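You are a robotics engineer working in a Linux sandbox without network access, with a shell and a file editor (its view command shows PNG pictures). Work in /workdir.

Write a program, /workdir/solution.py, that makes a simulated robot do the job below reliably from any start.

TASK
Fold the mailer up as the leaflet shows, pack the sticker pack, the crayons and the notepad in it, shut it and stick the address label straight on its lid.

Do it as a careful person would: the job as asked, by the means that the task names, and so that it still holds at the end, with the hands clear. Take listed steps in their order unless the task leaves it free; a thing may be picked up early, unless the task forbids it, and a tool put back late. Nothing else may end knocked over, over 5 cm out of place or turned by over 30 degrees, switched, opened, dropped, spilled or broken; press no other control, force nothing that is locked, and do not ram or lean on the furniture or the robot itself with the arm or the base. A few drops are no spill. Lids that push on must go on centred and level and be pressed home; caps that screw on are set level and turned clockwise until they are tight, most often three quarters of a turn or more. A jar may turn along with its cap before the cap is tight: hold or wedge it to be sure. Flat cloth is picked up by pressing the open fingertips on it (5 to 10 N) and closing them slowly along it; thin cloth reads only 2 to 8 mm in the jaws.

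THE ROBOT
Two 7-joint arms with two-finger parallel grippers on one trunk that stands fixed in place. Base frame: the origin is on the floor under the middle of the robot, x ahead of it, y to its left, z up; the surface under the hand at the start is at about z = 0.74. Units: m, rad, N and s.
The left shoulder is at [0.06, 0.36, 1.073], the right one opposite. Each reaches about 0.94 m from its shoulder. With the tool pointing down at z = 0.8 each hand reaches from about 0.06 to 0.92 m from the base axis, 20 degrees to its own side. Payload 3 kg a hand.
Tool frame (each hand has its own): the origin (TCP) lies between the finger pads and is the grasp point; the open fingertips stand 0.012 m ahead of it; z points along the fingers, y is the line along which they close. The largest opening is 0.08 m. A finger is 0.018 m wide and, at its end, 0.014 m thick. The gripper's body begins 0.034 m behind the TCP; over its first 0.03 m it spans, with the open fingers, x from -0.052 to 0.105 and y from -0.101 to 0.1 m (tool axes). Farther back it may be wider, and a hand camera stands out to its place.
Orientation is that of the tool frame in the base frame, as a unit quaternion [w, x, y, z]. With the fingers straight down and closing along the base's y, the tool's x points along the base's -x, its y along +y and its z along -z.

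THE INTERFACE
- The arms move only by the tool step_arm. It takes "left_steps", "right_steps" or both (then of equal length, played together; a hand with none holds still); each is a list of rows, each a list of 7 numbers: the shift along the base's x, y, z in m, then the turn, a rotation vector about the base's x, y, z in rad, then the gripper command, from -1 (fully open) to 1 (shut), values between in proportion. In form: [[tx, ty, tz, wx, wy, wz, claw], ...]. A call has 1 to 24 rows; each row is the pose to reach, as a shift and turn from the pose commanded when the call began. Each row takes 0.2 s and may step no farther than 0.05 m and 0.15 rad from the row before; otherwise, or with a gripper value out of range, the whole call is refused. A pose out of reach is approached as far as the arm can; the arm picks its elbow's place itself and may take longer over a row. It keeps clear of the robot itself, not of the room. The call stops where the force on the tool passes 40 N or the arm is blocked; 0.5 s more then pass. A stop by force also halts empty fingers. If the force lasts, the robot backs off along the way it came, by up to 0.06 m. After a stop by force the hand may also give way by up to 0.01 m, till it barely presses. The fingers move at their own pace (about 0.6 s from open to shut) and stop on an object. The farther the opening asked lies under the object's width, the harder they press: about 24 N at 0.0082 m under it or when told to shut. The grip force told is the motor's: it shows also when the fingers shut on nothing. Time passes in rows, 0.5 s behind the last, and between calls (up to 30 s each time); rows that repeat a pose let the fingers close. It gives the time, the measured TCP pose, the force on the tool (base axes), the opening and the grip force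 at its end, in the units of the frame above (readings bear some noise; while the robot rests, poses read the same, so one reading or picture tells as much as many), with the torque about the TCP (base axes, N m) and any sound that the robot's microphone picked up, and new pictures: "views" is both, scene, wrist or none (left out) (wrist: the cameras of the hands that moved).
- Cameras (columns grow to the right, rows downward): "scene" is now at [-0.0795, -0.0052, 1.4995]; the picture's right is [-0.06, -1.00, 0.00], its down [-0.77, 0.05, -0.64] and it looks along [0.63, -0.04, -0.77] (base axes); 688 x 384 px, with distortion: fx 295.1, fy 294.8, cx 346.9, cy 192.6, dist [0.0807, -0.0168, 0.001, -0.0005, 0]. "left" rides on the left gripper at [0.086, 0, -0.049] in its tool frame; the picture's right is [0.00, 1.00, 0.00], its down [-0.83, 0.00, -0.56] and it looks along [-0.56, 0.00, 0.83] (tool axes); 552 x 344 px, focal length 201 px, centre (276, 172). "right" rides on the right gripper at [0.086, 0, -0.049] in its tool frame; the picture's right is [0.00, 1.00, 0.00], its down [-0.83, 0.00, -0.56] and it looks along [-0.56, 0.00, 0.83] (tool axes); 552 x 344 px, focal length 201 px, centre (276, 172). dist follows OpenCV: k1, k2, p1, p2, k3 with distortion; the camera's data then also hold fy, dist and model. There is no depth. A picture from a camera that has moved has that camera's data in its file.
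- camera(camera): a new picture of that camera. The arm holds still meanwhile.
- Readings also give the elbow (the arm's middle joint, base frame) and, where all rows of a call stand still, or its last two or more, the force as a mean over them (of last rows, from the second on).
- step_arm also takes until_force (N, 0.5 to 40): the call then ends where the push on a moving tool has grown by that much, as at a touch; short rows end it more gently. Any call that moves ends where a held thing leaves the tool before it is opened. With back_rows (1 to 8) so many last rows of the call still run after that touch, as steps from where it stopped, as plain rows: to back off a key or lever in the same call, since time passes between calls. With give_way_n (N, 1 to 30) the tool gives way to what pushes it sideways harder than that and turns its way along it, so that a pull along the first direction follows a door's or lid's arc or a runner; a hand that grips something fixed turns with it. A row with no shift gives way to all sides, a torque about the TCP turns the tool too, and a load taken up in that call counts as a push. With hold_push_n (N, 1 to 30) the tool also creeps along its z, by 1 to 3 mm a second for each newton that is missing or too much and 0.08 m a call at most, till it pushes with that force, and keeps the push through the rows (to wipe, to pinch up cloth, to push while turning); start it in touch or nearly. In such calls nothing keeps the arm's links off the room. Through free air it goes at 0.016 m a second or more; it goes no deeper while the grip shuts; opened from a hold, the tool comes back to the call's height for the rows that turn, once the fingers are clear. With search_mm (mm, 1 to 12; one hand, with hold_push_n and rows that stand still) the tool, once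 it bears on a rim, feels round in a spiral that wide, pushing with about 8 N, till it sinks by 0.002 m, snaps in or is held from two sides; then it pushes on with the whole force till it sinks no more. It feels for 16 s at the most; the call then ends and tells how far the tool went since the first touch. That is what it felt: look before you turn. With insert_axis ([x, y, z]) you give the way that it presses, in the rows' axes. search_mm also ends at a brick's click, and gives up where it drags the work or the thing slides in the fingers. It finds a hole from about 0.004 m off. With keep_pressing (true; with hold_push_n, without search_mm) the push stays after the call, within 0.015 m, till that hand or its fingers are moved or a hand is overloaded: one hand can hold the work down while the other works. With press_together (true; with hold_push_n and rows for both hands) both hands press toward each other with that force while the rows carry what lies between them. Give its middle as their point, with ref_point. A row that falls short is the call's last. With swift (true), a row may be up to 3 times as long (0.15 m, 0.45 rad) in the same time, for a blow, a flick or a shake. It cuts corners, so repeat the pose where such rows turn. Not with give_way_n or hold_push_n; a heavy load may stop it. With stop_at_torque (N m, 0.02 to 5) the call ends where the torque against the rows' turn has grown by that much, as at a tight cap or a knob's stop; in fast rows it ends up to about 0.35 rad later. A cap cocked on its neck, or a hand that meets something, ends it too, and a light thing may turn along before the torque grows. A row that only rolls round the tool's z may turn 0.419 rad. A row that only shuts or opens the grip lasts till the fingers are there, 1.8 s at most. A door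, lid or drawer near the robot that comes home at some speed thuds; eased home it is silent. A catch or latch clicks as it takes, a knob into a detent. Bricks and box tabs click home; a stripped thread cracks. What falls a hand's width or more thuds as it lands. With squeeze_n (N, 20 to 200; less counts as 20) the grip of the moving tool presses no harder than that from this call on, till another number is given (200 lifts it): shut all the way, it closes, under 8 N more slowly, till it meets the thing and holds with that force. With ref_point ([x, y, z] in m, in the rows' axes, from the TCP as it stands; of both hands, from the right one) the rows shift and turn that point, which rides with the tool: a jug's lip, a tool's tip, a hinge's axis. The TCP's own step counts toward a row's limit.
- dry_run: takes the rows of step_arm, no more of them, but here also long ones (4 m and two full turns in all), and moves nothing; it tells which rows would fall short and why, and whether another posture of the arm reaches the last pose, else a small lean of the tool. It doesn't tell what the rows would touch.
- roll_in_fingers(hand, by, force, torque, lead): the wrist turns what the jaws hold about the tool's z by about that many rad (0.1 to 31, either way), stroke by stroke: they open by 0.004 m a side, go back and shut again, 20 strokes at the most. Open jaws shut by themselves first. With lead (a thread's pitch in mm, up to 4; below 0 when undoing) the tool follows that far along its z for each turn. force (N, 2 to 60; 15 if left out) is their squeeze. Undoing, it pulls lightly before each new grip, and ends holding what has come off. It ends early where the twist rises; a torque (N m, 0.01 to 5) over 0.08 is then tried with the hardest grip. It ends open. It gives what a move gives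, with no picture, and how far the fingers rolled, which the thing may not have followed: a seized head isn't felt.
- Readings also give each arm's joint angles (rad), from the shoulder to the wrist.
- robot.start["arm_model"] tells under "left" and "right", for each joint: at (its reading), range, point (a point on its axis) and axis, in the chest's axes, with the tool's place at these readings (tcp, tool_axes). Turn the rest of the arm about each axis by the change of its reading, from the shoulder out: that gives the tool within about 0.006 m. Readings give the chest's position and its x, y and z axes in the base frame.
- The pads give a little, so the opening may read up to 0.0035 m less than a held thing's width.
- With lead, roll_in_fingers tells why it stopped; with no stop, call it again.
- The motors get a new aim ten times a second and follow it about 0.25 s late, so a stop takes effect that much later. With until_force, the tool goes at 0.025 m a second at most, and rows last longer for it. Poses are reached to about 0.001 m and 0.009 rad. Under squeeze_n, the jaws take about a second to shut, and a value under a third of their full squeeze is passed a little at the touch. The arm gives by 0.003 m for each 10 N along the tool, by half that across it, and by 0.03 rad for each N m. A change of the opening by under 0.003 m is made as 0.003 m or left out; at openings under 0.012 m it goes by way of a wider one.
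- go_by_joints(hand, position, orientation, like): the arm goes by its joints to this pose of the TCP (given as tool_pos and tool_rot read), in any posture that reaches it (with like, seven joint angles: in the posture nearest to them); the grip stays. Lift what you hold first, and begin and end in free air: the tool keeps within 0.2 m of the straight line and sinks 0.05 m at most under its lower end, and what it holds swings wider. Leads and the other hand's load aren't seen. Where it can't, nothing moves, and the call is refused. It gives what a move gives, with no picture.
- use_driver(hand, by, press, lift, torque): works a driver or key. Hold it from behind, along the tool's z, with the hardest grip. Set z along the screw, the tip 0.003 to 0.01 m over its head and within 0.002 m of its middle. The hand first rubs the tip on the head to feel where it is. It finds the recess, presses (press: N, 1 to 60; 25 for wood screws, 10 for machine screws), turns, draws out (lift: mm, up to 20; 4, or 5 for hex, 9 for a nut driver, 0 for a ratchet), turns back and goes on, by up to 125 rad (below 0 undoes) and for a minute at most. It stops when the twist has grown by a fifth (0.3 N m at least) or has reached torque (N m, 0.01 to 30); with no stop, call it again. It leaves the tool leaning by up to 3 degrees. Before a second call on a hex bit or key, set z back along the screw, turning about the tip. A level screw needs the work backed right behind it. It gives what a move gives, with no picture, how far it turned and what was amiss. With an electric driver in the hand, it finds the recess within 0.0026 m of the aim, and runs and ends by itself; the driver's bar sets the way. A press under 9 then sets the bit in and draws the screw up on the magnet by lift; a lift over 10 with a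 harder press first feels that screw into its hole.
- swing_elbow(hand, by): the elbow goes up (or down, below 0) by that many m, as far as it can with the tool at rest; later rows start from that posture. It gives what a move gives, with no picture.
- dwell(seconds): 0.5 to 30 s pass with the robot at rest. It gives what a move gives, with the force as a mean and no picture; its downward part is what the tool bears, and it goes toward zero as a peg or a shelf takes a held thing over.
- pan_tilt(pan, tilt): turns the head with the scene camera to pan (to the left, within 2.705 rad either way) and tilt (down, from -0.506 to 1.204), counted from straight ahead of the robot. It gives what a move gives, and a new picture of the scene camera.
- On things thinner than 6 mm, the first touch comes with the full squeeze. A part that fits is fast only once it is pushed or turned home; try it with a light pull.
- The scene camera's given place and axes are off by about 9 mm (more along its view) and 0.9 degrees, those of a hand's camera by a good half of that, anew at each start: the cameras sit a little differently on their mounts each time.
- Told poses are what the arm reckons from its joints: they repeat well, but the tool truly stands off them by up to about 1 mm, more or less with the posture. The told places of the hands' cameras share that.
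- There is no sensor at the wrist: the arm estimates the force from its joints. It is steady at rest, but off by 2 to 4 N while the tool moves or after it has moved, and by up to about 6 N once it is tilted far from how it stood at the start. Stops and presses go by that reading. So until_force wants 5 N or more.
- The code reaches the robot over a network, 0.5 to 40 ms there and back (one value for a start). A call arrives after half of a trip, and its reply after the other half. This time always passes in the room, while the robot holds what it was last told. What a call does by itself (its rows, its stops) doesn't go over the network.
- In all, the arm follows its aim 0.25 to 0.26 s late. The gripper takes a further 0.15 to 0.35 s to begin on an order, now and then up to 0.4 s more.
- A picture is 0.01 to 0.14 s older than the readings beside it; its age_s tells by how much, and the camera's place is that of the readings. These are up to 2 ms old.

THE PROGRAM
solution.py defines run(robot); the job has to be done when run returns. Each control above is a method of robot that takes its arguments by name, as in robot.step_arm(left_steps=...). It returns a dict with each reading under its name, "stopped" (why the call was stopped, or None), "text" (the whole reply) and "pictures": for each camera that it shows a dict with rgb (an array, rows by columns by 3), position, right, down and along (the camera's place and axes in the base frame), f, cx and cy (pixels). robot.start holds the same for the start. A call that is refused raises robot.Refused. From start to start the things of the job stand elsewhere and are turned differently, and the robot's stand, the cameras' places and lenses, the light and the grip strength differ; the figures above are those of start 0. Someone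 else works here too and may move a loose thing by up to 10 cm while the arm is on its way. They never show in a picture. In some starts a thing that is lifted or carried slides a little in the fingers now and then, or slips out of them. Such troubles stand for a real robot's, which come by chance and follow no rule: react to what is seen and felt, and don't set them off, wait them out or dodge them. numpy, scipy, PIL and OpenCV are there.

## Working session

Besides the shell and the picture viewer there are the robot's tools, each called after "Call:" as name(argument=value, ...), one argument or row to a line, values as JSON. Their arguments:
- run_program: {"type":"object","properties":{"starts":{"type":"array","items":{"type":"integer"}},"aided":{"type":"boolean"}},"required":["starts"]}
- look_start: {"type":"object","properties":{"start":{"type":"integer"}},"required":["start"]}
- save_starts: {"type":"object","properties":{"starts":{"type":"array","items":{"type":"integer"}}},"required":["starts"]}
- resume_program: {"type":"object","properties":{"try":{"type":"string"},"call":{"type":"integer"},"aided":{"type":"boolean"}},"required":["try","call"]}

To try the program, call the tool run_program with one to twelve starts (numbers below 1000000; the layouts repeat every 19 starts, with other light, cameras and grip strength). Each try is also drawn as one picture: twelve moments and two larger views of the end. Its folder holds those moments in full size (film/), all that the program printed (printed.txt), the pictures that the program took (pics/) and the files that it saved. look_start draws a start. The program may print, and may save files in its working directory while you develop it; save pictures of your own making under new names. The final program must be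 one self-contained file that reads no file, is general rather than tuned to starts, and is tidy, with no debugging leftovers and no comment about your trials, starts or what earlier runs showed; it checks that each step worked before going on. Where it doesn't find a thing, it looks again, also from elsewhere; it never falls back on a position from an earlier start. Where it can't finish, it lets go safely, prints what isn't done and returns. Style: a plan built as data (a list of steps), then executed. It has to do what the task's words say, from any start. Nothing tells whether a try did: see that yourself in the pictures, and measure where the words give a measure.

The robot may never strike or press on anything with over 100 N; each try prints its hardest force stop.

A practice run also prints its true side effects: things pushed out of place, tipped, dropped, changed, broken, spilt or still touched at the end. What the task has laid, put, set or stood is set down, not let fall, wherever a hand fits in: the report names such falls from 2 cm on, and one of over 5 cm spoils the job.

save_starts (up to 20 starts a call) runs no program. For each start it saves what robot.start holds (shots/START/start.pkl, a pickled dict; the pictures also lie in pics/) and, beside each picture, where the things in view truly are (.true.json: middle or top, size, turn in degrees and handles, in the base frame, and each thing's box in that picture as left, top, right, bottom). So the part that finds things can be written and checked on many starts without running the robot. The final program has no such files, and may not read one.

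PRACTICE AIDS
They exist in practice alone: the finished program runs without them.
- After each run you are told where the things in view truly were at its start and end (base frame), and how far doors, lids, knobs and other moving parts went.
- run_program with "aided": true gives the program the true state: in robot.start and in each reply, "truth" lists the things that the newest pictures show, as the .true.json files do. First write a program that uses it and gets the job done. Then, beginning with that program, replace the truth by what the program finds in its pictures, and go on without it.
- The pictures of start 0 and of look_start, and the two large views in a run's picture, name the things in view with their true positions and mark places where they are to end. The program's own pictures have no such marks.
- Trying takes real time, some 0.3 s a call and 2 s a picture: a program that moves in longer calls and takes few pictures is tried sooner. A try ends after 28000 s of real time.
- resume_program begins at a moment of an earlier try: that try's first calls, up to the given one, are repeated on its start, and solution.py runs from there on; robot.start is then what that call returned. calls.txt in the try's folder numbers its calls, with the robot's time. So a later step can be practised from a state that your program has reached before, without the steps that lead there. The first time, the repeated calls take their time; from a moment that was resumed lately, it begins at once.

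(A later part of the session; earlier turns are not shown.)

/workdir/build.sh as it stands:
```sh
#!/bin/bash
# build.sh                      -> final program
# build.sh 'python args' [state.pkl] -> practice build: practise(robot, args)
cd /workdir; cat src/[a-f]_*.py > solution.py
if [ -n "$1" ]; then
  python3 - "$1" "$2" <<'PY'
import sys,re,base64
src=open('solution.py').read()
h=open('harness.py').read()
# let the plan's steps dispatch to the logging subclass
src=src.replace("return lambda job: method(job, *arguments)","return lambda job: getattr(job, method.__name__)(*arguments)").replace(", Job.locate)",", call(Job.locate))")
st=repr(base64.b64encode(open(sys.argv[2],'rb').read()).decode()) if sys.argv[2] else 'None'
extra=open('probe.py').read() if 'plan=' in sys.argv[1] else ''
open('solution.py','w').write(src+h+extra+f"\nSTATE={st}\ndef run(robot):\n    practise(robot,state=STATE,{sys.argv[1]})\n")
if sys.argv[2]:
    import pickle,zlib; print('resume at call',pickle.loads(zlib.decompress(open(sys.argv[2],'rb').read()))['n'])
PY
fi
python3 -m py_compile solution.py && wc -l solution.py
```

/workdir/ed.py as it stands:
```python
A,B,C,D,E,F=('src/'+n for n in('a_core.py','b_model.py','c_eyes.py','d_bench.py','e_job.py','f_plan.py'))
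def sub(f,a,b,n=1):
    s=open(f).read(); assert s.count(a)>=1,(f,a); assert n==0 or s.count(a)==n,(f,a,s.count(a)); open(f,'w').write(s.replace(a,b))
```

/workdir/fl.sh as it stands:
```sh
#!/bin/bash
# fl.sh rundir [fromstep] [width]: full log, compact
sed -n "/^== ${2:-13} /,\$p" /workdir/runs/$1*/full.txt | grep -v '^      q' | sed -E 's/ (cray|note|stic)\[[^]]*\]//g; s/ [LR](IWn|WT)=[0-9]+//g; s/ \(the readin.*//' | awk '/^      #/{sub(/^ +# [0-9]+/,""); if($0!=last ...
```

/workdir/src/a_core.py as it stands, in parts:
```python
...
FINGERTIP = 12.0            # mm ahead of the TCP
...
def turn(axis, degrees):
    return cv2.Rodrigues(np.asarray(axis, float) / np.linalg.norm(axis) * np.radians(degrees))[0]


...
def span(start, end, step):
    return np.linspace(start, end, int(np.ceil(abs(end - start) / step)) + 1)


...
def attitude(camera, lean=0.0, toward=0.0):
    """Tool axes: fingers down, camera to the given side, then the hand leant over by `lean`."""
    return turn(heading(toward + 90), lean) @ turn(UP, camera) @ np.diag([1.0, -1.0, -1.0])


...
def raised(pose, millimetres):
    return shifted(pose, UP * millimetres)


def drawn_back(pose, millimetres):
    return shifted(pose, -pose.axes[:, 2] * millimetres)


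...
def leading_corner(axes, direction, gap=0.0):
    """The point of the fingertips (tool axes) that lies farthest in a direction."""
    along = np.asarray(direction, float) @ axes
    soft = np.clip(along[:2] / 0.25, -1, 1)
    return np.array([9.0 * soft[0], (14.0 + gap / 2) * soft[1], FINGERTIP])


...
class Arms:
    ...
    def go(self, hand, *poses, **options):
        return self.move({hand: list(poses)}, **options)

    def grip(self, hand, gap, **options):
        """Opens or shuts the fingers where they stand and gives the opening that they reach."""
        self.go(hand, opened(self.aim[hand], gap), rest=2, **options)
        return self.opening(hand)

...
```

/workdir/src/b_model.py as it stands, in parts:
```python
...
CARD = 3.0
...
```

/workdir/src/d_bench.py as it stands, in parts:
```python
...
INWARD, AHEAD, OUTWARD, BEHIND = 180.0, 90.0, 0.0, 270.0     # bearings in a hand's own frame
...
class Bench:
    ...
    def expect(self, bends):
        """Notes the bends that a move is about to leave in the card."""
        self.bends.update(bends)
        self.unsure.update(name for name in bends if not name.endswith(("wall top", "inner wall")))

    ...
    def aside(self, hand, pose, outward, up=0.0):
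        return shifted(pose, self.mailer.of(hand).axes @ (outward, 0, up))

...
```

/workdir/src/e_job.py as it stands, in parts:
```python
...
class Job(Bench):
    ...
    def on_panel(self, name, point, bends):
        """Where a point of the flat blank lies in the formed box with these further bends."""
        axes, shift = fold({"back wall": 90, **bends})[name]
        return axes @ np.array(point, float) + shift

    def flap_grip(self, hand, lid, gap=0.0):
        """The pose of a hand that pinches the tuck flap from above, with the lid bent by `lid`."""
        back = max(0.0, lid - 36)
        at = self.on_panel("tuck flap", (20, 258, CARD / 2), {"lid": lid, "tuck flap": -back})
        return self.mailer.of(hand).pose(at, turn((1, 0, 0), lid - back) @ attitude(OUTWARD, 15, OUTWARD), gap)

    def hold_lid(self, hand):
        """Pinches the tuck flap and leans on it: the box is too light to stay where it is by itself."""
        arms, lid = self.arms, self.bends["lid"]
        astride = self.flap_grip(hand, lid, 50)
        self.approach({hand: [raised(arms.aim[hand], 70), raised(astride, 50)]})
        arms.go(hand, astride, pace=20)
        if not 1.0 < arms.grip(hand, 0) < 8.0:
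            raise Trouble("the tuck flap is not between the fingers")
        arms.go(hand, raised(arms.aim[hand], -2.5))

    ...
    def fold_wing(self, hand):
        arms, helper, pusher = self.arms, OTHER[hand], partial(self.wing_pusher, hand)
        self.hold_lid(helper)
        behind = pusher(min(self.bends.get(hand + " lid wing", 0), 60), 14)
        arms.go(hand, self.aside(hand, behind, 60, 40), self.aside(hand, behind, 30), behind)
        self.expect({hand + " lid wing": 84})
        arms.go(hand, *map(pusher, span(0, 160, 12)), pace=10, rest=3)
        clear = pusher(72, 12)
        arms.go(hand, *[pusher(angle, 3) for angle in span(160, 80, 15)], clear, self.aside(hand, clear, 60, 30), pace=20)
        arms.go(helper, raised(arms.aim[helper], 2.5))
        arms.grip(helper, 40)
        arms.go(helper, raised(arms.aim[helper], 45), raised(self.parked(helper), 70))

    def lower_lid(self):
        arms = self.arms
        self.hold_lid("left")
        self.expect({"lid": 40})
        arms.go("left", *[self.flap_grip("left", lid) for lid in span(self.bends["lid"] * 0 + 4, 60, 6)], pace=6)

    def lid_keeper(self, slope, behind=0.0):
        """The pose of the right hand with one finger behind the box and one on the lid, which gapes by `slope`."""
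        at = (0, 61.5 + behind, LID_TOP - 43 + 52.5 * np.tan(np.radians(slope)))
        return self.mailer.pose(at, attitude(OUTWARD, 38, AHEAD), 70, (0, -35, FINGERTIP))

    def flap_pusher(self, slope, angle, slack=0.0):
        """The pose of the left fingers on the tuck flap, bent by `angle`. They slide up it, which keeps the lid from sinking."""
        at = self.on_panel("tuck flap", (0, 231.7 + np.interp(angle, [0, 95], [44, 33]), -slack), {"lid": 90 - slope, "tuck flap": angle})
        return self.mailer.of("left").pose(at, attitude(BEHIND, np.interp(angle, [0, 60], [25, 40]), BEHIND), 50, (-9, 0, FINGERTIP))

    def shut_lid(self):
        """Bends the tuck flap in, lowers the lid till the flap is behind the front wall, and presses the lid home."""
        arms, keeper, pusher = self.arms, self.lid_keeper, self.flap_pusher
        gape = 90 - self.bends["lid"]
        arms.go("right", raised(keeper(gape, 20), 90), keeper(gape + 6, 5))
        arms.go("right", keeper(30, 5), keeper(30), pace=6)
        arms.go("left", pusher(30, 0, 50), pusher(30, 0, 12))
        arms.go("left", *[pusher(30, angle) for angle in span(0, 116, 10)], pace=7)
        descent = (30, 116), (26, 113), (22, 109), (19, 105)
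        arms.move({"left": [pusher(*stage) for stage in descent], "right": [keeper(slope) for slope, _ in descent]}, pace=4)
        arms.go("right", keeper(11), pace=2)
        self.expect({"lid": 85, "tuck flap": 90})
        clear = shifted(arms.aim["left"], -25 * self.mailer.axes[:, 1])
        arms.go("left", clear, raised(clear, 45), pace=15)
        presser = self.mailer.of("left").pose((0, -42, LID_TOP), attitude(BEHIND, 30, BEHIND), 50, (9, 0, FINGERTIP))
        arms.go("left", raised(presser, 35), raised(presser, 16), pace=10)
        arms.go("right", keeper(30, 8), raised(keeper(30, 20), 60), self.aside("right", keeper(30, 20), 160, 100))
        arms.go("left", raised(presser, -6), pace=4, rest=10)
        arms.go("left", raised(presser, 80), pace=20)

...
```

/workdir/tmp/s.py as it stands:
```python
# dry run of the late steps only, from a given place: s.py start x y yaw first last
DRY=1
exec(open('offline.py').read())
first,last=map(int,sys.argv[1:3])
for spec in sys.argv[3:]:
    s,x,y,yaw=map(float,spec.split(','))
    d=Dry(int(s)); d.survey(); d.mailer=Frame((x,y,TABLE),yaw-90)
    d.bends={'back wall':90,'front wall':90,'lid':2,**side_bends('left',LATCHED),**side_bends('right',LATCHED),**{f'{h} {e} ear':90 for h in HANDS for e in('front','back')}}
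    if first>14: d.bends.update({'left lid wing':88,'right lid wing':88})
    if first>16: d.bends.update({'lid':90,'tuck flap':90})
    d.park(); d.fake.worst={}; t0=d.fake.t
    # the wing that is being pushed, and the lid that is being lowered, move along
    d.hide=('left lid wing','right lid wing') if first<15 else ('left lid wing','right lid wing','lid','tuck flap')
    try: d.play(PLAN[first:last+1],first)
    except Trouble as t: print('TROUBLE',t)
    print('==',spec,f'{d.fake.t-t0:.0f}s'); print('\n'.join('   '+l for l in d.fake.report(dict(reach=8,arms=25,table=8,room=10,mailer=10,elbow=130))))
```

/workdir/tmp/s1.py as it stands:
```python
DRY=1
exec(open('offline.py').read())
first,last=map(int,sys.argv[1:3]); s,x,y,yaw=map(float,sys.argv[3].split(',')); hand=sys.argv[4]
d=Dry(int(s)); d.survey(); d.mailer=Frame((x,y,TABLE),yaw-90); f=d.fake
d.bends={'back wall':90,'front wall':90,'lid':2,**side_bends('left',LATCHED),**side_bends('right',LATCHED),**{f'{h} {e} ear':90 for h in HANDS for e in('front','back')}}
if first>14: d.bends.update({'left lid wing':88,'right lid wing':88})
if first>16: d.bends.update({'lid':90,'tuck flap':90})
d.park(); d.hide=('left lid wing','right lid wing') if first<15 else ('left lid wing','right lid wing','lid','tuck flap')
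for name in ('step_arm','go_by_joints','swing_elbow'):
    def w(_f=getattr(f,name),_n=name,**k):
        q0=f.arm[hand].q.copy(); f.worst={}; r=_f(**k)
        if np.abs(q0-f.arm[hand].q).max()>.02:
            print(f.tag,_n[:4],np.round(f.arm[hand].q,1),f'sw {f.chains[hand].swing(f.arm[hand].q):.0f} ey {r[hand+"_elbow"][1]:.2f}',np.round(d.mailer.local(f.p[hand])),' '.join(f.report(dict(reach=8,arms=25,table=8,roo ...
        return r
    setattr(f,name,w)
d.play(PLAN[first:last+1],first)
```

```bash
cd /workdir && python3 - <<'E'
exec(open('ed.py').read())
s=open(E).read()
a=s.index("    def lower_lid("); b=s.index("    def lid_keeper(")
s=s[:a]+'''    def lower_lid(self):
        """Lowers the lid by its flap till the wings are in, and hands it over to the right hand."""
        arms, keeper, lid = self.arms, self.lid_keeper, self.bends["lid"]
        self.hold_lid("left")
        self.expect({"lid": 30})
        arms.go("left", *[self.flap_grip("left", angle) for angle in span(lid, 60, 6)], pace=6)
        above = drawn_back(keeper(33, 5), 50)
        arms.go("right", self.aside("right", above, 130, 20), above, keeper(33, 5), pace=25)
        arms.go("right", keeper(30), pace=4)
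        arms.grip("left", 50)
        arms.go("left", drawn_back(arms.aim["left"], 45))

'''+s[b:]
open(E,'w').write(s)
sub(E,'''        gape = 90 - self.bends["lid"]
        arms.go("right", raised(keeper(gape, 20), 90), keeper(gape + 6, 5))
        arms.go("right", keeper(30, 5), keeper(30), pace=6)
''','')
E
python3 tmp/s.py 15 16 0,.475,0,0 0,.42,0.05,0 0,.55,-.1,15 0,.42,-.1,-15; python3 tmp/s1.py 15 16 0,.475,0,0 right;  python3 tmp/s1.py 15 16 0,.475,0,0 left
```

```text
== 0,.475,0,0 61s
   15: arms 11 (finger/slab), room -13 (r j7/leaflet)
   16: reach 0 (l j7), arms 7 (box/slab), room 4 (r j7/leaflet)
== 0,.42,0.05,0 61s
   15: reach 0 (l j6), arms 11 (finger/slab)
   16: reach 2 (l j6), arms -17 (bar/bar)
== 0,.55,-.1,15 58s
   15: arms 11 (finger/slab), room -67 (r j7/leaflet)
   16: reach 4 (l j7), arms -11 (j7/fore), room -58 (r j7/leaflet)
   16>locate: room -35 (r l7/leaflet)
== 0,.42,-.1,-15 59s
   15: reach 7 (l j6), arms 11 (finger/slab)
   16: reach 2 (l j6), arms 7 (box/slab)
15 step [ 0.4  0.  -0.1  2.4  0.1  1.  -0.9] sw -0 ey -0.34 [250.   0. 184.] 
15 step [ 0.4  0.4 -0.   2.   0.2  1.3 -1.2] sw -1 ey -0.29 [170.  51. 156.] 
15 step [ 0.5  0.8  0.1  1.5  0.3  1.4 -1.1] sw 3 ey -0.22 [ 0. 46. 83.] 15: arms 24 (slab/slab), room -13 (r j7/leaflet)
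15 step [ 0.5  0.8  0.1  1.6  0.3  1.4 -1.1] sw 4 ey -0.22 [ 0. 41. 80.] 15: arms 22 (slab/slab)
16 step [ 0.5  0.8  0.1  1.6  0.3  1.4 -1.1] sw 4 ey -0.22 [ 0. 41. 67.] 
16 step [ 0.3  0.5 -0.   1.8  0.2  1.5 -1.3] sw -0 ey -0.29 [160.  61. 180.] 16: arms 12 (box/slab), room 4 (r j7/leaflet)
16>locate step [ 0.4  0.2 -0.1  2.2  0.1  1.2 -1.1] sw -1 ey -0.32 [217.  24. 190.] 
16>locate step [ 0.3 -0.1 -0.1  2.5  0.   0.9 -0.8] sw 1 ey -0.35 [274. -13. 201.] 
16>locate step [ 0.2 -0.4 -0.2  2.8 -0.1  0.7 -0.6] sw 3 ey -0.38 [330. -50. 211.] 
15 step [ 0.2 -0.3  0.1  2.5  0.2  0.8 -0.9] sw -2 ey 0.35 [-194.   -4.  272.] 
15 step [ 0.4  0.   0.2  2.3  0.3  0.7 -1.1] sw 0 ey 0.31 [-57.  42. 264.] 
15 step [ 0.4  0.1  0.2  2.2  0.3  0.7 -1.2] sw 1 ey 0.30 [-23.  53. 261.] 
15 step [ 0.4  0.2  0.2  2.2  0.3  0.6 -1.2] sw 2 ey 0.29 [-23.  53. 211.] 
15 step [ 0.8  0.1 -0.3  2.5 -1.  -0.  -0. ] sw -1 ey 0.29 [-23. -11. 195.] 
15 step [ 1.   0.1 -0.3  2.4 -2.2  0.2  1.2] sw -2 ey 0.27 [-23. -63. 147.] 
15 step [ 1.  -0.  -0.3  2.6 -2.   0.2  1. ] sw 1 ey 0.32 [-35. -89. 182.] 15: arms 21 (finger/slab)
16 step [ 1.  -0.  -0.3  2.6 -1.7  0.2  1. ] sw 0 ey 0.31 [-27. -84. 184.] 
16 step [ 1.  -0.  -0.3  2.6 -1.3  0.2  1.1] sw 0 ey 0.31 [-19. -78. 186.] 
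16 step [ 1.  -0.  -0.3  2.6 -1.1  0.3  1.3] sw 0 ey 0.30 [-11. -73. 188.] 
16 step [ 1.1  0.  -0.3  2.5 -0.9  0.4  1.5] sw -0 ey 0.30 [ -3. -68. 189.] 
16 step [ 1.1  0.1 -0.3  2.5 -0.9  0.4  1.7] sw -1 ey 0.28 [  0. -85. 157.] 
16 step [ 2.   0.8 -1.2  2.5 -0.7 -0.2  1.8] sw -42 ey 0.10 [  0. -59.  87.] 16: reach 0 (l j7)
16 swin [ 2.   0.8 -0.8  2.5  1.  -0.1  0.4] sw -35 ey 0.09 [  0. -59.  87.] 
16 step [ 2.   0.8 -0.8  2.5  1.  -0.2  0.4] sw -33 ey 0.09 [  0. -68.  67.] 
16 swin [ 2.   0.8 -0.7  2.4  1.4 -0.2  0.1] sw -33 ey 0.08 [  0. -68.  67.] 
16 step [ 2.3  0.9 -1.   2.5  1.3  0.1  0.3] sw -46 ey 0.11 [  0. -93. 112.] 
16 swin [ 2.3  0.8 -1.1  2.6  0.6 -0.1  0.8] sw -39 ey 0.12 [  0. -93. 112.] 
16 step [ 1.9  0.6 -0.9  2.5  0.5 -0.   0.7] sw -27 ey 0.12 [  0. -41.  92.] 16: arms 7 (box/slab)
16 swin [ 1.3  0.4 -0.6  2.4 -1.3  0.2  2. ] sw -12 ey 0.20 [  0. -41.  92.] 
16 step [ 1.5  0.5 -0.8  2.4 -1.1  0.   2. ] sw -22 ey 0.15 [  0. -41.  70.] 16: reach 3 (l j7)
16 swin [ 1.5  0.5 -0.8  2.4 -1.1  0.   2. ] sw -21 ey 0.15 [  0. -41.  70.] 
16 step [ 1.5  0.2 -0.8  2.5 -1.   0.3  1.7] sw -8 ey 0.24 [  0. -41. 156.] 
16>locate go_b [ 0.1 -0.5 -0.2  2.7 -0.1  0.9 -0.7] sw 6 ey 0.38 [-380.  -50.  262.] 
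16>locate step [ 0.1 -0.4 -0.2  2.8 -0.1  0.8 -0.6] sw 4 ey 0.38 [-363.  -50.  245.] 
16>locate step [ 0.2 -0.4 -0.1  2.8 -0.1  0.8 -0.6] sw 3 ey 0.38 [-347.  -50.  229.] 
16>locate step [ 0.2 -0.4 -0.1  2.8 -0.1  0.7 -0.6] sw 3 ey 0.38 [-330.  -50.  212.] 
```

```bash
cd /workdir && ./build.sh "first=13,last=15,watch={'fold_wing':('scene',),'hold_lid':('scene',),15:('scene',),16:('scene','left')},tries=1" runs/056_start0/state13.pkl
```

```text
resume at call 377
1575 solution.py
```

Call:
resume_program(
  try="runs/056_start0",
  call=377,
  aided=true,
)

```text
start 0: the program ran to its end; ended at 601 s after 113 calls; force stops 0; side effects: mailer lid is still touched; picture: runs/058_start0/film.png
truly, at the start (base frame, m): mailer middle [0.471, -0.109, 0.741], turned -103.0 degrees; sticker pack middle [0.639, 0.254, 0.752], turned -17.0 degrees; mailer inside top [0.475, -0.11, 0.743], turned -103.0 degrees; crayons middle [0.662, 0.329, 0.753], turned -15.0 degrees; notepad middle [0.616, 0.176, 0.752], turned -18.0 degrees; address label middle [0.531, -0.439, 0.815], turned -89.0 degrees; order tray middle [0.64, 0.255, 0.745], turned -17.0 degrees; mailer left inner wall middle [0.516, 0.078, 0.741], turned to 0.0 degrees (shut 90.0, open 0.0); mailer right wall top middle [0.434, -0.264, 0.741], turned to 0.0 degrees (shut 90.0, open 0.0); mailer right outer wall middle [0.441, -0.233, 0.741], turned to -0.0 degrees (shut 90.0, open 0.0); mailer right back ear middle [0.527, -0.247, 0.741], turned to 0.0 degrees (shut 90.0, open 0.0); mailer right inner wall middle [0.426, -0.295, 0.741], turned to 0.0 degrees (shut 90.0, open 0.0); mailer left wall top middle [0.508, 0.047, 0.741], turned to 0.0 degrees (shut 90.0, open 0.0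); mailer right front ear middle [0.358, -0.206, 0.741], turned to -0.0 degrees (shut 90.0, open 0.0); mailer right lid wing middle [0.616, -0.255, 0.741], turned to 0.0 degrees (shut 90.0, open 0.0); label feeder middle [0.572, -0.438, 0.777], turned -89.0 degrees
truly, at the end (base frame, m): mailer middle [0.474, 0.0, 0.741], turned -89.0 degrees; sticker pack middle [0.48, -0.039, 0.751], turned 0.0 degrees; mailer inside top [0.478, 0.001, 0.743], turned -89.0 degrees; crayons middle [0.479, 0.039, 0.752], turned 0.0 degrees; notepad middle [0.479, -0.04, 0.768], turned 0.0 degrees; address label middle [0.531, -0.439, 0.815], turned -89.0 degrees; mailer lid middle [0.483, 0.001, 0.829], turned to 57.4 degrees (shut 90.0, open 0.0); mailer back wall middle [0.533, 0.001, 0.771], turned to 91.3 degrees (shut 90.0, open 0.0); mailer tuck flap middle [0.414, 0.0, 0.875], turned to -8.5 degrees (shut 90.0, open 0.0); mailer right lid wing middle [0.472, -0.087, 0.812], turned to 88.0 degrees (shut 90.0, open 0.0); mailer left lid wing middle [0.469, 0.088, 0.812], turned to 88.0 degrees (shut 90.0, open 0.0); mailer right wall top middle [0.476, -0.095, 0.799], turned to 93.7 degrees (shut 90.0, open 0.0); mailer right inner wall middle [0.476, -0.091, 0.771], turned to 85.6 degrees (shut 90.0, open 0.0); mailer front wall middle [0.415, 0.0, 0.77], turned to 90.0 degrees (shut 90.0, open 0.0); mailer right outer wall middle [0.476, -0.098, 0.771], turned to 89.5 degrees (shut 90.0, open 0.0); mailer left outer wall middle [0.473, 0.099, 0.771], turned to 89.5 degrees (shut 90.0, open 0.0)
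truly, parts that move: mailer left inner wall turns from 90 (shut) to 0 (open) degrees: 0 at the start, 0 to 97 on the way, 93.5 at the end; mailer right wall top turns from 90 (shut) to 0 (open) degrees: 0 at the start, 0 to 94.9 on the way, 93.7 at the end; mailer right outer wall turns from 90 (shut) to 0 (open) degrees: -0 at the start, -0 to 89.6 on the way, 89.5 at the end; mailer right back ear turns from 90 (shut) to 0 (open) degrees: 0 at the start, 0 to 89.5 on the way, 89.5 at the end; mailer right inner wall turns from 90 (shut) to 0 (open) degrees: 0 at the start, 0 to 95.5 on the way, 85.6 at the end; mailer left wall top turns from 90 (shut) to 0 (open) degrees: 0 at the start, 0 to 85.7 on the way, 85.7 at the end; mailer right front ear turns from 90 (shut) to 0 (open) degrees: -0 at the start, -0 to -0 on the way, -0 at the end; mailer right lid wing turns from 90 (shut) to 0 (open) degrees: 0 at the start, -1.2 to 158 on the way, 88 at the end
```

```bash
cd /workdir; ./fl.sh 058 13 210
```

```text
== 13 fold in the left wing (call 377, t=0)
378 t=518 approach:803 l -331,-48,200 F -1,-0,-1 o80.0 | r 213,-20,262 F 2,2,-0 o69.1    ## M[-0,0,1 y-0.4 t0] bw~90 L=8
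380 t=519 approach:803 l -331,-49,200 F -1,-2,-2 o80.0 | r 98,12,253 F 2,-1,1 o57.7    ## M[-0,0,1 y-0.4 t0] L=8
382 t=520 approach:803 l -331,-49,201 F -1,-2,-1 o80.0 | r 20,33,248 F 1,-1,1 o49.9  
387 t=521 hold_lid:1248 l -331,-49,200 F -1,-2,-1 o80.0 | r 20,33,198 F -0,2,-0 o49.9  
389 t=523 hold_lid:1249 l -331,-49,200 F -1,-2,-1 o80.0 | r 20,33,198 F -0,1,-0 o2.8 g24    ## M[-0,-1,2 y0.6 t0] L=11
391 t=524 hold_lid:1251 l -331,-49,200 F -1,-2,-1 o80.0 | r 20,33,198 F 0,0,4 o2.8 g24    ## M[-0,-1,1 y0.6 t0] L=11
393 t=525 fold_wing:1263 l -289,3,178 F -1,-2,-1 o80.0 | r 20,33,198 F 0,0,4 o2.8 g24  
395 t=526 fold_wing:1263 l -246,54,157 F -2,-1,-1 o80.0 | r 20,33,198 F -1,1,4 o2.8 g24  
397 t=527 fold_wing:1263 l -172,70,111 F -1,-1,-2 o80.0 | r 20,33,198 F -1,1,4 o2.8 g24  
399 t=532 fold_wing:1265 l -101,25,106 F -1,-2,-1 o80.0 | r 21,34,198 F 1,2,4 o2.8 g24    ## M[1,-1,1 y0.6 t0] LLW=160 L=11
401 t=535 fold_wing:1267 l -220,25,136 F -1,-0,-1 o80.0 | r 21,33,198 F 2,1,3 o2.8 g24    ## M[-0,-1,1 y0.6 t0] LLW=84 L=11
403 t=536 fold_wing:1268 l -220,25,136 F -1,-0,-1 o80.0 | r 20,33,198 F 1,1,0 o2.8 g24    ## M[-0,-1,2 y0.6 t0] LLW=84 L=11
405 t=537 fold_wing:1269 l -220,25,136 F -1,-0,-1 o80.0 | r 20,33,198 F -0,1,-1 o39.7    ## M[-0,-1,1 y0.6 t0] LLW=84 L=10
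407 t=539 fold_wing:1270 l -220,26,136 F -1,-1,-1 o80.0 | r 136,1,253 F 1,-0,-1 o54.6    ## M[-0,-1,1 y0.6 t0] bw~90 LLW=84 L=10
409 t=540 fold_wing:1270 l -220,26,136 F -0,-0,0 o80.0 | r 252,-30,263 F -1,2,-1 o69.8    ## M[-0,-1,1 y0.6 t0] LLW=84 L=10
411 t=541 fold_wing:1270 l -220,26,136 F -2,-1,1 o80.0 | r 330,-52,270 F -0,1,-1 o79.7  
413 t=544 go_by_joints retire:720 l -381,-48,250 F -0,-1,0 o80.0 | r 330,-52,270 F 1,1,-1 o79.7  
414 t=545 go_by_joints retire:720 l -380,-48,250 F 0,-1,-1 o80.0 | r 379,-52,250 F -1,0,-1 o79.7  
415 t=546 retire:722 l -330,-48,200 F -1,1,0 o80.0 | r 330,-52,199 F 1,1,-1 o79.7  
  #418 t=546 at 0.474,0.000,1 [0.96] LLW:23 BW:87 L:15 || M[0,-0,1 y0.4 t0] LLW=84
  FALSE ALARM the left lid wing stands at only 23 degrees
== 14 fold in the right wing (call 418, t=546)
419 t=548 approach:803 l -214,-20,261 F -1,0,1 o69.1 | r 330,-53,200 F 1,1,-0 o79.7    ## M[0,-0,1 y0.4 t0] bw~90 LLW=84 L=10
421 t=549 approach:803 l -98,6,251 F -1,0,-0 o58.0 | r 330,-53,200 F 1,0,-0 o79.7    ## M[0,-0,1 y0.4 t0] LLW=84 L=10
423 t=550 approach:803 l -20,23,245 F -0,-1,0 o49.9 | r 330,-52,200 F 1,0,-1 o79.7  
428 t=551 hold_lid:1248 l -20,23,196 F -3,-1,1 o49.9 | r 330,-52,200 F 1,0,-1 o79.7  
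430 t=553 hold_lid:1249 l -20,23,196 F -2,-1,1 o2.8 g25 | r 330,-52,200 F 1,0,-1 o79.7    ## M[0,-0,2 y0.4 t0] LLW=84 L=14
432 t=554 hold_lid:1251 l -20,23,196 F -3,-2,6 o2.8 g24 | r 330,-52,200 F 1,0,-1 o79.7    ## M[0,-0,1 y0.4 t0] LLW=84 L=14
434 t=555 fold_wing:1263 l -20,23,196 F -3,-2,6 o2.8 g24 | r 288,-1,178 F -0,0,1 o79.7  
436 t=556 fold_wing:1263 l -20,23,196 F -2,-1,7 o2.8 g24 | r 246,49,157 F 0,-3,2 o79.7  
438 t=557 fold_wing:1263 l -20,23,196 F -2,-1,6 o2.8 g24 | r 172,66,110 F -1,-0,2 o79.7  
440 t=562 fold_wing:1265 l -20,24,196 F -3,-1,6 o2.8 g24 | r 101,21,104 F 0,-1,1 o79.7    ## M[-1,-0,1 y0.4 t0] LLW=84 L=14 RLW=158
442 t=565 fold_wing:1267 l -20,23,196 F -3,-2,7 o2.8 g23 | r 221,21,133 F -0,-0,1 o79.7    ## M[-1,-0,1 y0.4 t0] LLW=84 L=14 RLW=83
444 t=566 fold_wing:1268 l -20,23,196 F -2,-0,2 o2.8 g24 | r 221,21,132 F -0,-1,1 o79.7    ## M[-1,-0,2 y0.4 t0] LLW=84 L=14 RLW=83
446 t=567 fold_wing:1269 l -20,23,196 F -2,-1,1 o39.7 | r 221,21,132 F -0,-1,1 o79.7    ## M[-1,-0,1 y0.4 t0] LLW=84 L=10 RLW=83
448 t=569 fold_wing:1270 l -136,-3,252 F 1,1,0 o54.6 | r 221,21,132 F 0,-0,2 o79.7    ## M[-1,-0,1 y0.4 t0] bw~90 LLW=84 L=10 RLW=83
450 t=570 fold_wing:1270 l -253,-29,263 F -1,1,-2 o70.4 | r 221,21,132 F -0,0,2 o79.7    ## M[-1,-0,1 y0.4 t0] LLW=84 L=10 RLW=83
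452 t=571 swing_elbow fold_wing:1270 l -253,-29,263 F -2,0,-1 o70.4 | r 221,21,132 F -0,1,2 o79.7  
453 t=572 fold_wing:1270 l -330,-46,270 F -1,-1,0 o80.0 | r 221,21,132 F 1,1,2 o79.7    ## M[-1,-0,1 y0.4 t0] L=10 RLW=83
455 t=573 go_by_joints retire:720 l -381,-46,250 F 0,-3,1 o80.0 | r 221,21,133 F 1,0,2 o79.7  
456 t=576 go_by_joints retire:720 l -380,-46,250 F -1,-1,-0 o80.0 | r 380,-54,250 F -0,0,-0 o79.7  
457 t=577 retire:722 l -330,-46,200 F -1,1,1 o80.0 | r 329,-53,200 F 1,1,-1 o79.7  
  #460 t=577 at 0.474,0.000,1 [0.91] RLW:26 BW:88 L:13 || M[-1,-0,1 y0.2 t0] bw~91 LLW=84 RLW=83
  FALSE ALARM the right lid wing stands at only 26 degrees
== 15 lower the lid (call 460, t=577)
461 t=579 approach:803 l -214,-18,261 F 1,-1,-0 o68.8 | r 330,-54,200 F 1,1,-1 o79.7    ## M[-1,-0,1 y0.2 t0] bw~90 LLW=84 L=10 RLW=83
463 t=580 approach:803 l -98,9,253 F -0,-1,0 o58.0 | r 329,-55,200 F 1,0,-0 o79.7    ## M[-1,-0,1 y0.2 t0] LLW=84 L=10 RLW=83
465 t=581 approach:803 l -20,26,247 F 0,-0,-2 o49.9 | r 329,-55,200 F 1,1,0 o79.7  
470 t=582 hold_lid:1248 l -21,27,196 F -1,-1,-2 o49.9 | r 329,-55,200 F 1,1,-0 o79.7  
472 t=584 hold_lid:1249 l -21,27,196 F -1,-1,-1 o2.8 g24 | r 329,-55,200 F 1,1,-0 o79.7    ## M[-1,-0,2 y0.2 t0] LLW=84 L=12 RLW=83
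474 t=585 hold_lid:1251 l -20,27,197 F -3,-2,3 o2.8 g24 | r 329,-55,200 F 1,1,-0 o79.7    ## M[0,-0,1 y0.2 t0] LLW=84 L=12 RLW=83
476 t=589 lower_lid:1277 l -19,-57,141 F -0,-4,6 o2.8 g24 | r 329,-55,200 F 1,1,0 o79.7    ## M[0,-1,1 y0.2 t0] LLW=88 L=57 RLW=88 TF=-20
478 t=591 swing_elbow lower_lid:1277 l -20,-56,140 F 0,-2,5 o2.8 g24 | r 329,-55,200 F 1,1,-0 o79.7  
479 t=593 lower_lid:1279 l -20,-56,140 F 1,-1,4 o2.8 g24 | r 249,-5,173 F 1,0,-0 o76.6    ## M[0,-0,1 y0.2 t0] LLW=88 L=57 RLW=88 TF=-20
481 t=594 lower_lid:1279 l -20,-56,139 F 1,-1,4 o2.8 g24 | r 169,45,147 F 0,1,-2 o73.8    ## M[0,1,1 y0.2 t0] LLW=88 L=57 RLW=88 TF=-21
483 t=596 lower_lid:1279 l -20,-56,139 F -1,-1,4 o2.8 g24 | r -0,39,75 F 0,1,-1 o69.8  
485 t=597 lower_lid:1280 l -20,-56,139 F -2,-2,4 o2.8 g24 | r -0,35,72 F 1,4,0 o69.8  
487 t=600 lower_lid:1281 l -21,-56,139 F 0,-0,0 o50.2 | r -0,34,72 F 1,3,2 o70.1    ## M[0,-0,1 y0.2 t0] LLW=88 L=57 RLW=88 TF=-8
489 t=601 lower_lid:1282 l -32,-81,174 F -1,-1,-0 o50.2 | r -0,34,72 F 1,3,0 o69.8  
END call 490 t=601 []
```

```bash
cd /workdir && python3 - <<'E'
exec(open('ed.py').read())
sub(E,'''    def flap_grip(self, hand, lid, gap=0.0):''','''    def flap_grip(self, hand, aside, lid, gap=0.0):''')
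sub(E,'''(20, 258, CARD / 2)''','''(aside, 258, CARD / 2)''')
sub(E,'''attitude(OUTWARD, 15, OUTWARD), gap)''','''attitude(OUTWARD), gap)''')
sub(E,'''    def hold_lid(self, hand):''','''    def hold_lid(self, hand, aside):''')
sub(E,'''self.flap_grip(hand, lid, 50)''','''self.flap_grip(hand, aside, lid, 50)''')
sub(E,'''self.hold_lid(helper)''','''self.hold_lid(helper, 25)''')
sub(E,'''self.hold_lid("left")''','''self.hold_lid("left", 55)''')
sub(E,'''self.flap_grip("left", angle) for''','''raised(self.flap_grip("left", 55, angle), -1.5) for''')
sub(E,'''attitude(BEHIND, np.interp(angle, [0, 60], [25, 40]), BEHIND), 50, (-9, 0, FINGERTIP))''','''axes, point=leading_corner(axes, -turn((1, 0, 0), 90 - slope + angle)[:, 1]))''')
sub(E,'''        at = self.on_panel("tuck flap", (0, 231.7 + np.interp''','''        axes = attitude(-60, np.interp(angle, [0, 60], [25, 36]), BEHIND)
        at = self.on_panel("tuck flap", (0, 231.7 + np.interp''')
sub(E,'''attitude(BEHIND, 30, BEHIND), 50, (9, 0, FINGERTIP))''','''attitude(-60, 30, BEHIND), point=(9, 14, FINGERTIP))''')
E
python3 tmp/s.py 13 14 0,.475,0,0 0,.42,0.05,0 0,.55,-.1,15 0,.42,-.1,-15; python3 tmp/s.py 15 16 0,.475,0,0 0,.42,0.05,0 0,.55,-.1,15 0,.42,-.1,-15;  python3 tmp/s1.py 15 16 0,.475,0,0 left; sed -n '/def lid_keeper/,/-- the label/p' src/e_job.py
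```

```text
== 0,.475,0,0 54s
   13: arms 25 (slab/box)
== 0,.42,0.05,0 53s
   13: arms 25 (slab/box)
== 0,.55,-.1,15 53s
   13: arms 4 (bar/bar)
   14: arms 25 (box/slab), room -4 (r box/leaflet)
== 0,.42,-.1,-15 54s
   13: arms 25 (slab/box)
   14: reach 3 (r j4)
== 0,.475,0,0 49s
   15: arms 23 (slab/slab), room -13 (r j7/leaflet)
   16: reach 8 (l j7), arms 4 (box/slab), room 4 (r j7/leaflet)
== 0,.42,0.05,0 51s
   15: reach 6 (l j4), arms 23 (slab/slab)
   16: reach 1 (l j7), arms 4 (box/slab)
== 0,.55,-.1,15 51s
   15: arms 11 (j7/elbow), room -67 (r j7/leaflet)
   16: arms -23 (j7/fore), room -58 (r j7/leaflet)
   16>locate: room -35 (r l7/leaflet)
== 0,.42,-.1,-15 49s
   15: arms 23 (slab/slab)
   16: arms 5 (box/slab)
15 step [ 0.2 -0.2  0.2  2.5  0.   0.9 -0.8] sw -2 ey 0.34 [-192.    1.  272.] 
15 step [ 0.3  0.1  0.3  2.1 -0.1  0.9 -0.9] sw 2 ey 0.30 [-55.  53. 262.] 
15 step [ 0.3  0.2  0.3  2.2 -0.1  0.8 -0.9] sw 3 ey 0.30 [-55.  53. 212.] 
15 step [ 0.4  0.   0.2  2.5 -1.   0.3 -0.1] sw 0 ey 0.31 [-55. -11. 193.] 
15 step [ 0.5  0.1  0.2  2.6 -1.6  0.4  0.6] sw 1 ey 0.30 [-55. -63. 146.] 
15 step [ 0.5 -0.1  0.3  2.7 -1.4  0.4  0.5] sw -1 ey 0.32 [-55. -90. 182.] 
16 step [ 0.5 -0.1  0.3  2.6 -1.2  0.4  0.6] sw -1 ey 0.31 [-39. -75. 188.] 
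16 step [ 0.5 -0.   0.3  2.6 -1.   0.4  0.8] sw -0 ey 0.31 [-23. -60. 194.] 
16 step [ 0.5  0.1  0.3  2.5 -1.   0.4  1.1] sw 1 ey 0.29 [ -8. -64. 167.] 16: arms 20 (finger/slab)
16 step [ 0.6  0.3  0.2  2.4 -1.7  0.5  1.8] sw 4 ey 0.24 [  8. -64.  84.] 
16 step [ 0.6  0.4  0.2  2.4 -1.7  0.5  1.9] sw 5 ey 0.23 [  8. -73.  64.] 
16 step [ 0.6  0.2  0.3  2.5 -1.6  0.5  1.8] sw 3 ey 0.25 [  8. -98. 109.] 16: reach 8 (l j7)
16 step [ 0.5  0.3  0.2  2.4 -1.5  0.4  1.6] sw 4 ey 0.26 [ -8. -36.  95.] 16: arms 4 (box/slab)
16 step [ 0.5  0.4  0.2  2.3 -1.6  0.4  1.7] sw 4 ey 0.25 [ -8. -36.  73.] 
16 step [ 0.5  0.2  0.2  2.4 -1.2  0.4  1.3] sw 2 ey 0.28 [ -8. -36. 159.] 
16>locate go_b [ 0.1 -0.5 -0.2  2.7 -0.1  0.9 -0.7] sw 6 ey 0.38 [-380.  -50.  262.] 
16>locate step [ 0.1 -0.4 -0.2  2.8 -0.1  0.8 -0.6] sw 4 ey 0.38 [-363.  -50.  245.] 
16>locate step [ 0.2 -0.4 -0.1  2.8 -0.1  0.8 -0.6] sw 3 ey 0.38 [-347.  -50.  229.] 
16>locate step [ 0.2 -0.4 -0.1  2.8 -0.1  0.7 -0.6] sw 3 ey 0.38 [-330.  -50.  212.] 
    def lid_keeper(self, slope, behind=0.0):
        """The pose of the right hand with one finger behind the box and one on the lid, which gapes by `slope`."""
        at = (0, 61.5 + behind, LID_TOP - 43 + 52.5 * np.tan(np.radians(slope)))
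        return self.mailer.pose(at, attitude(OUTWARD, 38, AHEAD), 70, (0, -35, FINGERTIP))

    def flap_pusher(self, slope, angle, slack=0.0):
        """The pose of the left fingers on the tuck flap, bent by `angle`. They slide up it, which keeps the lid from sinking."""
        axes = attitude(-60, np.interp(angle, [0, 60], [25, 36]), BEHIND)
        at = self.on_panel("tuck flap", (0, 231.7 + np.interp(angle, [0, 95], [44, 33]), -slack), {"lid": 90 - slope, "tuck flap": angle})
        return self.mailer.of("left").pose(at, axes, point=leading_corner(axes, -turn((1, 0, 0), 90 - slope + angle)[:, 1]))

    def shut_lid(self):
        """Bends the tuck flap in, lowers the lid till the flap is behind the front wall, and presses the lid home."""
        arms, keeper, pusher = self.arms, self.lid_keeper, self.flap_pusher
        arms.go("left", pusher(30, 0, 50), pusher(30, 0, 12))
        arms.go("left", *[pusher(30, angle) for angle in span(0, 116, 10)], pace=7)
        descent = (30, 116), (26, 113), (22, 109), (19, 105)
        arms.move({"left": [pusher(*stage) for stage in descent], "right": [keeper(slope) for slope, _ in descent]}, pace=4)
        arms.go("right", keeper(11), pace=2)
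        self.expect({"lid": 85, "tuck flap": 90})
        clear = shifted(arms.aim["left"], -25 * self.mailer.axes[:, 1])
        arms.go("left", clear, raised(clear, 45), pace=15)
        presser = self.mailer.of("left").pose((0, -42, LID_TOP), attitude(-60, 30, BEHIND), point=(9, 14, FINGERTIP))
        arms.go("left", raised(presser, 35), raised(presser, 16), pace=10)
        arms.go("right", keeper(30, 8), raised(keeper(30, 20), 60), self.aside("right", keeper(30, 20), 160, 100))
        arms.go("left", raised(presser, -6), pace=4, rest=10)
        arms.go("left", raised(presser, 80), pace=20)

    # -- the label
```

```bash
cd /workdir && sed -i 's/attitude(-60, np.interp(angle, \[0, 60\], \[25, 36\])/attitude(-48, np.interp(angle, [0, 60], [25, 36])/; s/pose((0, -42, LID_TOP), attitude(-60, 30, BEHIND), point=(9, 14, FINGERTIP))/pose((15, -44, LID_TOP), attitude(-60, 33, BEHIND), point=(9, 0, FINGERTIP))/' src/e_job.py; python3 tmp/s.py 15 16 0,.475,0,0 0,.42,0.05,0 0,.5,-.06,0 0,.42,-.1,-15;  ./build.sh "first=13,last=16,watch={16:('scene','right')},tries=1" runs/056_start0/state13.pkl; cat vt.py
```

```text
== 0,.475,0,0 49s
   15: arms 23 (slab/slab), room -13 (r j7/leaflet)
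   16: arms 13 (box/slab), room 4 (r j7/leaflet)
== 0,.42,0.05,0 51s
   15: reach 6 (l j4), arms 23 (slab/slab)
   16: arms 13 (box/slab)
== 0,.5,-.06,0 49s
   15: arms 23 (slab/slab), room -33 (r j7/leaflet)
   16: arms 13 (box/slab), room -21 (r j7/leaflet)
== 0,.42,-.1,-15 49s
   15: arms 23 (slab/slab)
   16: arms 13 (box/slab)
resume at call 377
1576 solution.py
exec(open('offline.py').read())
import time,os,viz
def pics_of(run):
    run=run if run.startswith('runs/') else glob.glob(f'runs/{run}*')[0]
    calls=[int(l.split()[0]) for l in open(run+'/calls.txt') if l.split()[-1] in('camera','pan_tilt')]
    files=[f for f in sorted(glob.glob(run+'/pics/*.png'),key=lambda f:int(os.path.basename(f).split('_')[0])) if not os.path.basename(f).startswith('000')]
    return list(zip(calls[len(calls)-len(files):],files))
def views_of(run,first=1,last=9999,mounts=None,cams=CAMERAS,gains=None):
    out=[]; G=gains or {c:white_balance(viz.loadpic(next(f for n,f in pics_of(run) if c in os.path.basename(f))[:-4])) for c in cams}
    for n,f in pics_of(run):
        c=os.path.basename(f)[:-4].split('_')[1]
        if first<=n<=last and c in cams: v=View(c,viz.loadpic(f[:-4]),(mounts or {}).get(c,np.zeros(6)),G[c]); v.n=n; out.append(v)
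    return out
def draw(views,frame,bends,cols=4,scale=1,out='tmp/a.png',extra=None):
    ims=[]
    for v in views:
        S=3; im=cv2.resize(np.clip(v.rgb,0,255).astype(np.uint8)[:,:,::-1],None,fx=S,fy=S,interpolation=cv2.INTER_CUBIC)
        P=lambda p:tuple(int(x) for x in np.clip((p+.5)*S-.5,-9999,9999))
        if frame:
            o=Outline(v,frame,bends,3); px=v.project(place_points(frame,fold(bends),o.numbers,o.points))
            for p,d in zip(px,o.offsets): cv2.circle(im,P(p),2,(0,160,0) if abs(d)<1.2 else (255,0,0),-1)
        for p in (v.project(np.array(extra)) if extra is not None else ()): cv2.circle(im,P(p),3,(0,0,255),-1)
        if v.camera=='scene':
            c=np.array(P(v.project(frame.world((0,60,60)) if frame else np.array([.5,0,.74])))); c=np.clip(c-(414,258),0,None); im=im[c[1]:c[1]+516,c[0]:c[0]+828]
        else: im=im[::-1,::-1]
        ims.append(cv2.resize(im,(int(552*scale),int(344*scale)),interpolation=cv2.INTER_AREA))
    while len(ims)%cols: ims.append(np.zeros_like(ims[0]))
    cv2.imwrite(out,np.vstack([np.hstack(ims[i:i+cols]) for i in range(0,len(ims),cols)]))
import pickle,zlib
def state(run,name):
    st=pickle.loads(zlib.decompress(open(f'runs/{run}/state{name}.pkl','rb').read())); j=st['job']; j['mailer']=Frame(*j['mailer'][1:]); return j
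```

Call:
resume_program(
  try="runs/056_start0",
  call=377,
  aided=true,
)

```text
start 0: the program ran to its end; ended at 630 s after 105 calls; force stops 0; side effects: none; picture: runs/059_start0/film.png
truly, at the start (base frame, m): mailer middle [0.471, -0.109, 0.741], turned -103.0 degrees; sticker pack middle [0.639, 0.254, 0.752], turned -17.0 degrees; mailer inside top [0.475, -0.11, 0.743], turned -103.0 degrees; crayons middle [0.662, 0.329, 0.753], turned -15.0 degrees; notepad middle [0.616, 0.176, 0.752], turned -18.0 degrees; address label middle [0.531, -0.439, 0.815], turned -89.0 degrees; order tray middle [0.64, 0.255, 0.745], turned -17.0 degrees; mailer left inner wall middle [0.516, 0.078, 0.741], turned to 0.0 degrees (shut 90.0, open 0.0); mailer right wall top middle [0.434, -0.264, 0.741], turned to 0.0 degrees (shut 90.0, open 0.0); mailer right outer wall middle [0.441, -0.233, 0.741], turned to -0.0 degrees (shut 90.0, open 0.0); mailer right back ear middle [0.527, -0.247, 0.741], turned to 0.0 degrees (shut 90.0, open 0.0); mailer right inner wall middle [0.426, -0.295, 0.741], turned to 0.0 degrees (shut 90.0, open 0.0); mailer left wall top middle [0.508, 0.047, 0.741], turned to 0.0 degrees (shut 90.0, open 0.0); mailer right front ear middle [0.358, -0.206, 0.741], turned to -0.0 degrees (shut 90.0, open 0.0); mailer right lid wing middle [0.616, -0.255, 0.741], turned to 0.0 degrees (shut 90.0, open 0.0); label feeder middle [0.572, -0.438, 0.777], turned -89.0 degrees
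truly, at the end (base frame, m): mailer middle [0.473, -0.002, 0.741], turned -88.0 degrees; sticker pack middle [0.48, -0.04, 0.751], turned 1.0 degrees; mailer inside top [0.477, -0.002, 0.743], turned -88.0 degrees; crayons middle [0.477, 0.038, 0.752], turned 2.0 degrees; notepad middle [0.478, -0.042, 0.768], turned 2.0 degrees; address label middle [0.531, -0.439, 0.815], turned -89.0 degrees; label feeder middle [0.572, -0.438, 0.777], turned -89.0 degrees; mailer right lid wing middle [0.474, -0.089, 0.814], turned to 88.0 degrees (shut 90.0, open 0.0); mailer right wall top middle [0.477, -0.097, 0.799], turned to 93.9 degrees (shut 90.0, open 0.0); mailer left lid wing middle [0.467, 0.086, 0.814], turned to 88.0 degrees (shut 90.0, open 0.0); mailer left wall top middle [0.47, 0.093, 0.8], turned to 87.7 degrees (shut 90.0, open 0.0); mailer right outer wall middle [0.477, -0.1, 0.771], turned to 89.5 degrees (shut 90.0, open 0.0); mailer left outer wall middle [0.47, 0.097, 0.771], turned to 89.5 degrees (shut 90.0, open 0.0); mailer right inner wall middle [0.477, -0.093, 0.771], turned to 85.4 degrees (shut 90.0, open 0.0); mailer left inner wall middle [0.47, 0.09, 0.771], turned to 91.6 degrees (shut 90.0, open 0.0); order tray middle [0.64, 0.255, 0.745], turned -17.0 degrees
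truly, parts that move: mailer left inner wall turns from 90 (shut) to 0 (open) degrees: 0 at the start, 0 to 97 on the way, 91.6 at the end; mailer right wall top turns from 90 (shut) to 0 (open) degrees: 0 at the start, 0 to 95 on the way, 93.9 at the end; mailer right outer wall turns from 90 (shut) to 0 (open) degrees: -0 at the start, -0 to 89.6 on the way, 89.5 at the end; mailer right back ear turns from 90 (shut) to 0 (open) degrees: 0 at the start, 0 to 0 on the way, 0 at the end; mailer right inner wall turns from 90 (shut) to 0 (open) degrees: 0 at the start, 0 to 95.5 on the way, 85.4 at the end; mailer left wall top turns from 90 (shut) to 0 (open) degrees: 0 at the start, 0 to 87.7 on the way, 87.7 at the end; mailer right front ear turns from 90 (shut) to 0 (open) degrees: -0 at the start, -0 to -0 on the way, -0 at the end; mailer right lid wing turns from 90 (shut) to 0 (open) degrees: 0 at the start, -1.2 to 157.1 on the way, 88 at the end
shut the lid: the lid stands at only 57 degrees
```

```bash
cd /workdir; ./fl.sh 059 15 210
```

```text
== 15 lower the lid (call 426, t=578)
427 t=580 approach:803 l -193,-9,259 F -1,-1,-1 o64.8 | r 329,-54,200 F 2,1,-1 o79.7  
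428 t=581 approach:803 l -54,28,247 F -0,0,0 o49.6 | r 330,-53,200 F 3,0,-1 o79.7  
432 t=582 hold_lid:1248 l -55,28,197 F -0,0,-0 o49.6 | r 329,-54,200 F 2,0,-1 o79.7  
433 t=584 hold_lid:1249 l -55,29,197 F -1,1,1 o2.8 g24 | r 329,-54,200 F 2,0,-1 o79.7  
434 t=585 hold_lid:1251 l -55,29,197 F -1,-0,6 o2.8 g24 | r 329,-54,200 F 2,1,-0 o79.7  
435 t=590 lower_lid:1277 l -54,-57,139 F -1,-2,6 o2.8 g24 | r 329,-54,200 F 2,1,-1 o79.7  
436 t=591 lower_lid:1279 l -55,-56,139 F -1,-2,6 o2.8 g23 | r 249,-4,173 F 1,0,-2 o76.6  
437 t=593 lower_lid:1279 l -54,-56,139 F -0,-2,6 o2.8 g24 | r 170,45,147 F 0,0,-0 o73.8  
438 t=596 lower_lid:1279 l -55,-56,138 F -1,-2,6 o2.8 g24 | r -0,39,75 F 1,-0,-2 o70.7  
439 t=597 lower_lid:1280 l -55,-56,138 F -0,-2,5 o2.8 g24 | r -0,34,72 F 1,1,-0 o70.7  
440 t=598 lower_lid:1281 l -55,-56,138 F -2,-0,4 o49.9 | r -0,34,72 F 0,2,1 o71.0  
441 t=599 lower_lid:1282 l -55,-82,173 F -1,1,1 o49.9 | r -0,34,72 F 1,1,1 o71.0  
== 16 shut the lid (call 441, t=599)
442 t=600 shut_lid:1298 l -33,-63,180 F -1,-1,2 o28.8 | r -0,34,72 F 0,1,1 o71.0    ## M[1,1,1 y0.4 t0] LLW=88 L=58 RLW=88 TF=-6
445 t=602 shut_lid:1298 l -12,-44,187 F -1,1,1 o7.4 | r -0,34,72 F 0,1,1 o71.0  
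448 t=603 shut_lid:1298 l -5,-57,157 F -0,0,1 o0.0 g18 | r -0,34,72 F 1,1,1 o71.0  
451 t=608 shut_lid:1299 l 4,-56,74 F -0,-0,3 o0.0 g17 | r -1,34,71 F 0,0,-2 o70.7    ## M[2,1,1 y1.4 t0] LLW=89 L=87 RLW=89
454 t=610 shut_lid:1301 l 5,-68,64 F -7,-6,27 o0.0 g18 | r -1,33,59 F 0,-1,-1 o70.7    ## M[2,-1,12 y1.4 t10] LLW=89 L=88 RLW=89 TF=15
457 t=611 shut_lid:1302 l 5,-67,64 F -6,-4,27 o0.0 g18 | r -0,34,52 F 1,-0,2 o71.0    ## M[3,-1,11 y1.4 t10] LLW=89 L=88 RLW=89 TF=15
460 t=613 shut_lid:1305 l 5,-91,100 F -1,2,2 o0.0 g18 | r -0,34,51 F 1,-1,-0 o70.7    ## M[3,1,1 y1.4 t0] LLW=89 L=77 RLW=89 TF=4
463 t=615 shut_lid:1307 l -10,-37,83 F -2,-0,2 o0.0 g18 | r -0,34,51 F 1,-1,-0 o70.7    ## M[3,1,1 y1.4 t0] LLW=89 L=81 RLW=89 TF=2
466 t=617 shut_lid:1308 l -11,-37,83 F -2,1,2 o0.0 g17 | r 160,53,171 F 0,-0,-3 o70.7  
469 t=621 shut_lid:1309 l -10,-37,67 F -6,-2,17 o0.0 g18 | r 160,53,172 F 0,-0,-2 o70.7    ## M[3,1,1 y1.4 t0] LLW=89 L=88 RLW=89
472 t=622 shut_lid:1310 l -11,-37,146 F -0,1,-0 o0.0 g18 | r 160,53,171 F 1,-0,-2 o70.7    ## M[3,-1,1 y1.4 t0] LLW=88 L=56 RLW=88
475 t=626 go_by_joints retire:720 l -380,-46,250 F -1,-1,1 o0.0 g18 | r 160,54,171 F -1,-1,-2 o70.7  
476 t=628 go_by_joints retire:720 l -380,-46,250 F -1,-0,-0 o0.0 g18 | r 380,-54,250 F 0,1,1 o70.7  
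477 t=630 retire:722 l -331,-46,200 F -1,-0,-0 o79.7 | r 329,-54,200 F 2,1,-1 o79.7    ## M[3,-1,1 y1.4 t0] LLW=88 RLW=88
  #482 t=630 at 0.474,-0.002,2 [0.93] L:57 BW:90 || M[-0,-1,1 y-0.4 t0] LLW=88 RLW=88
  TROUBLE the lid stands at only 57 degrees
END call 482 t=630 ['shut the lid']
```

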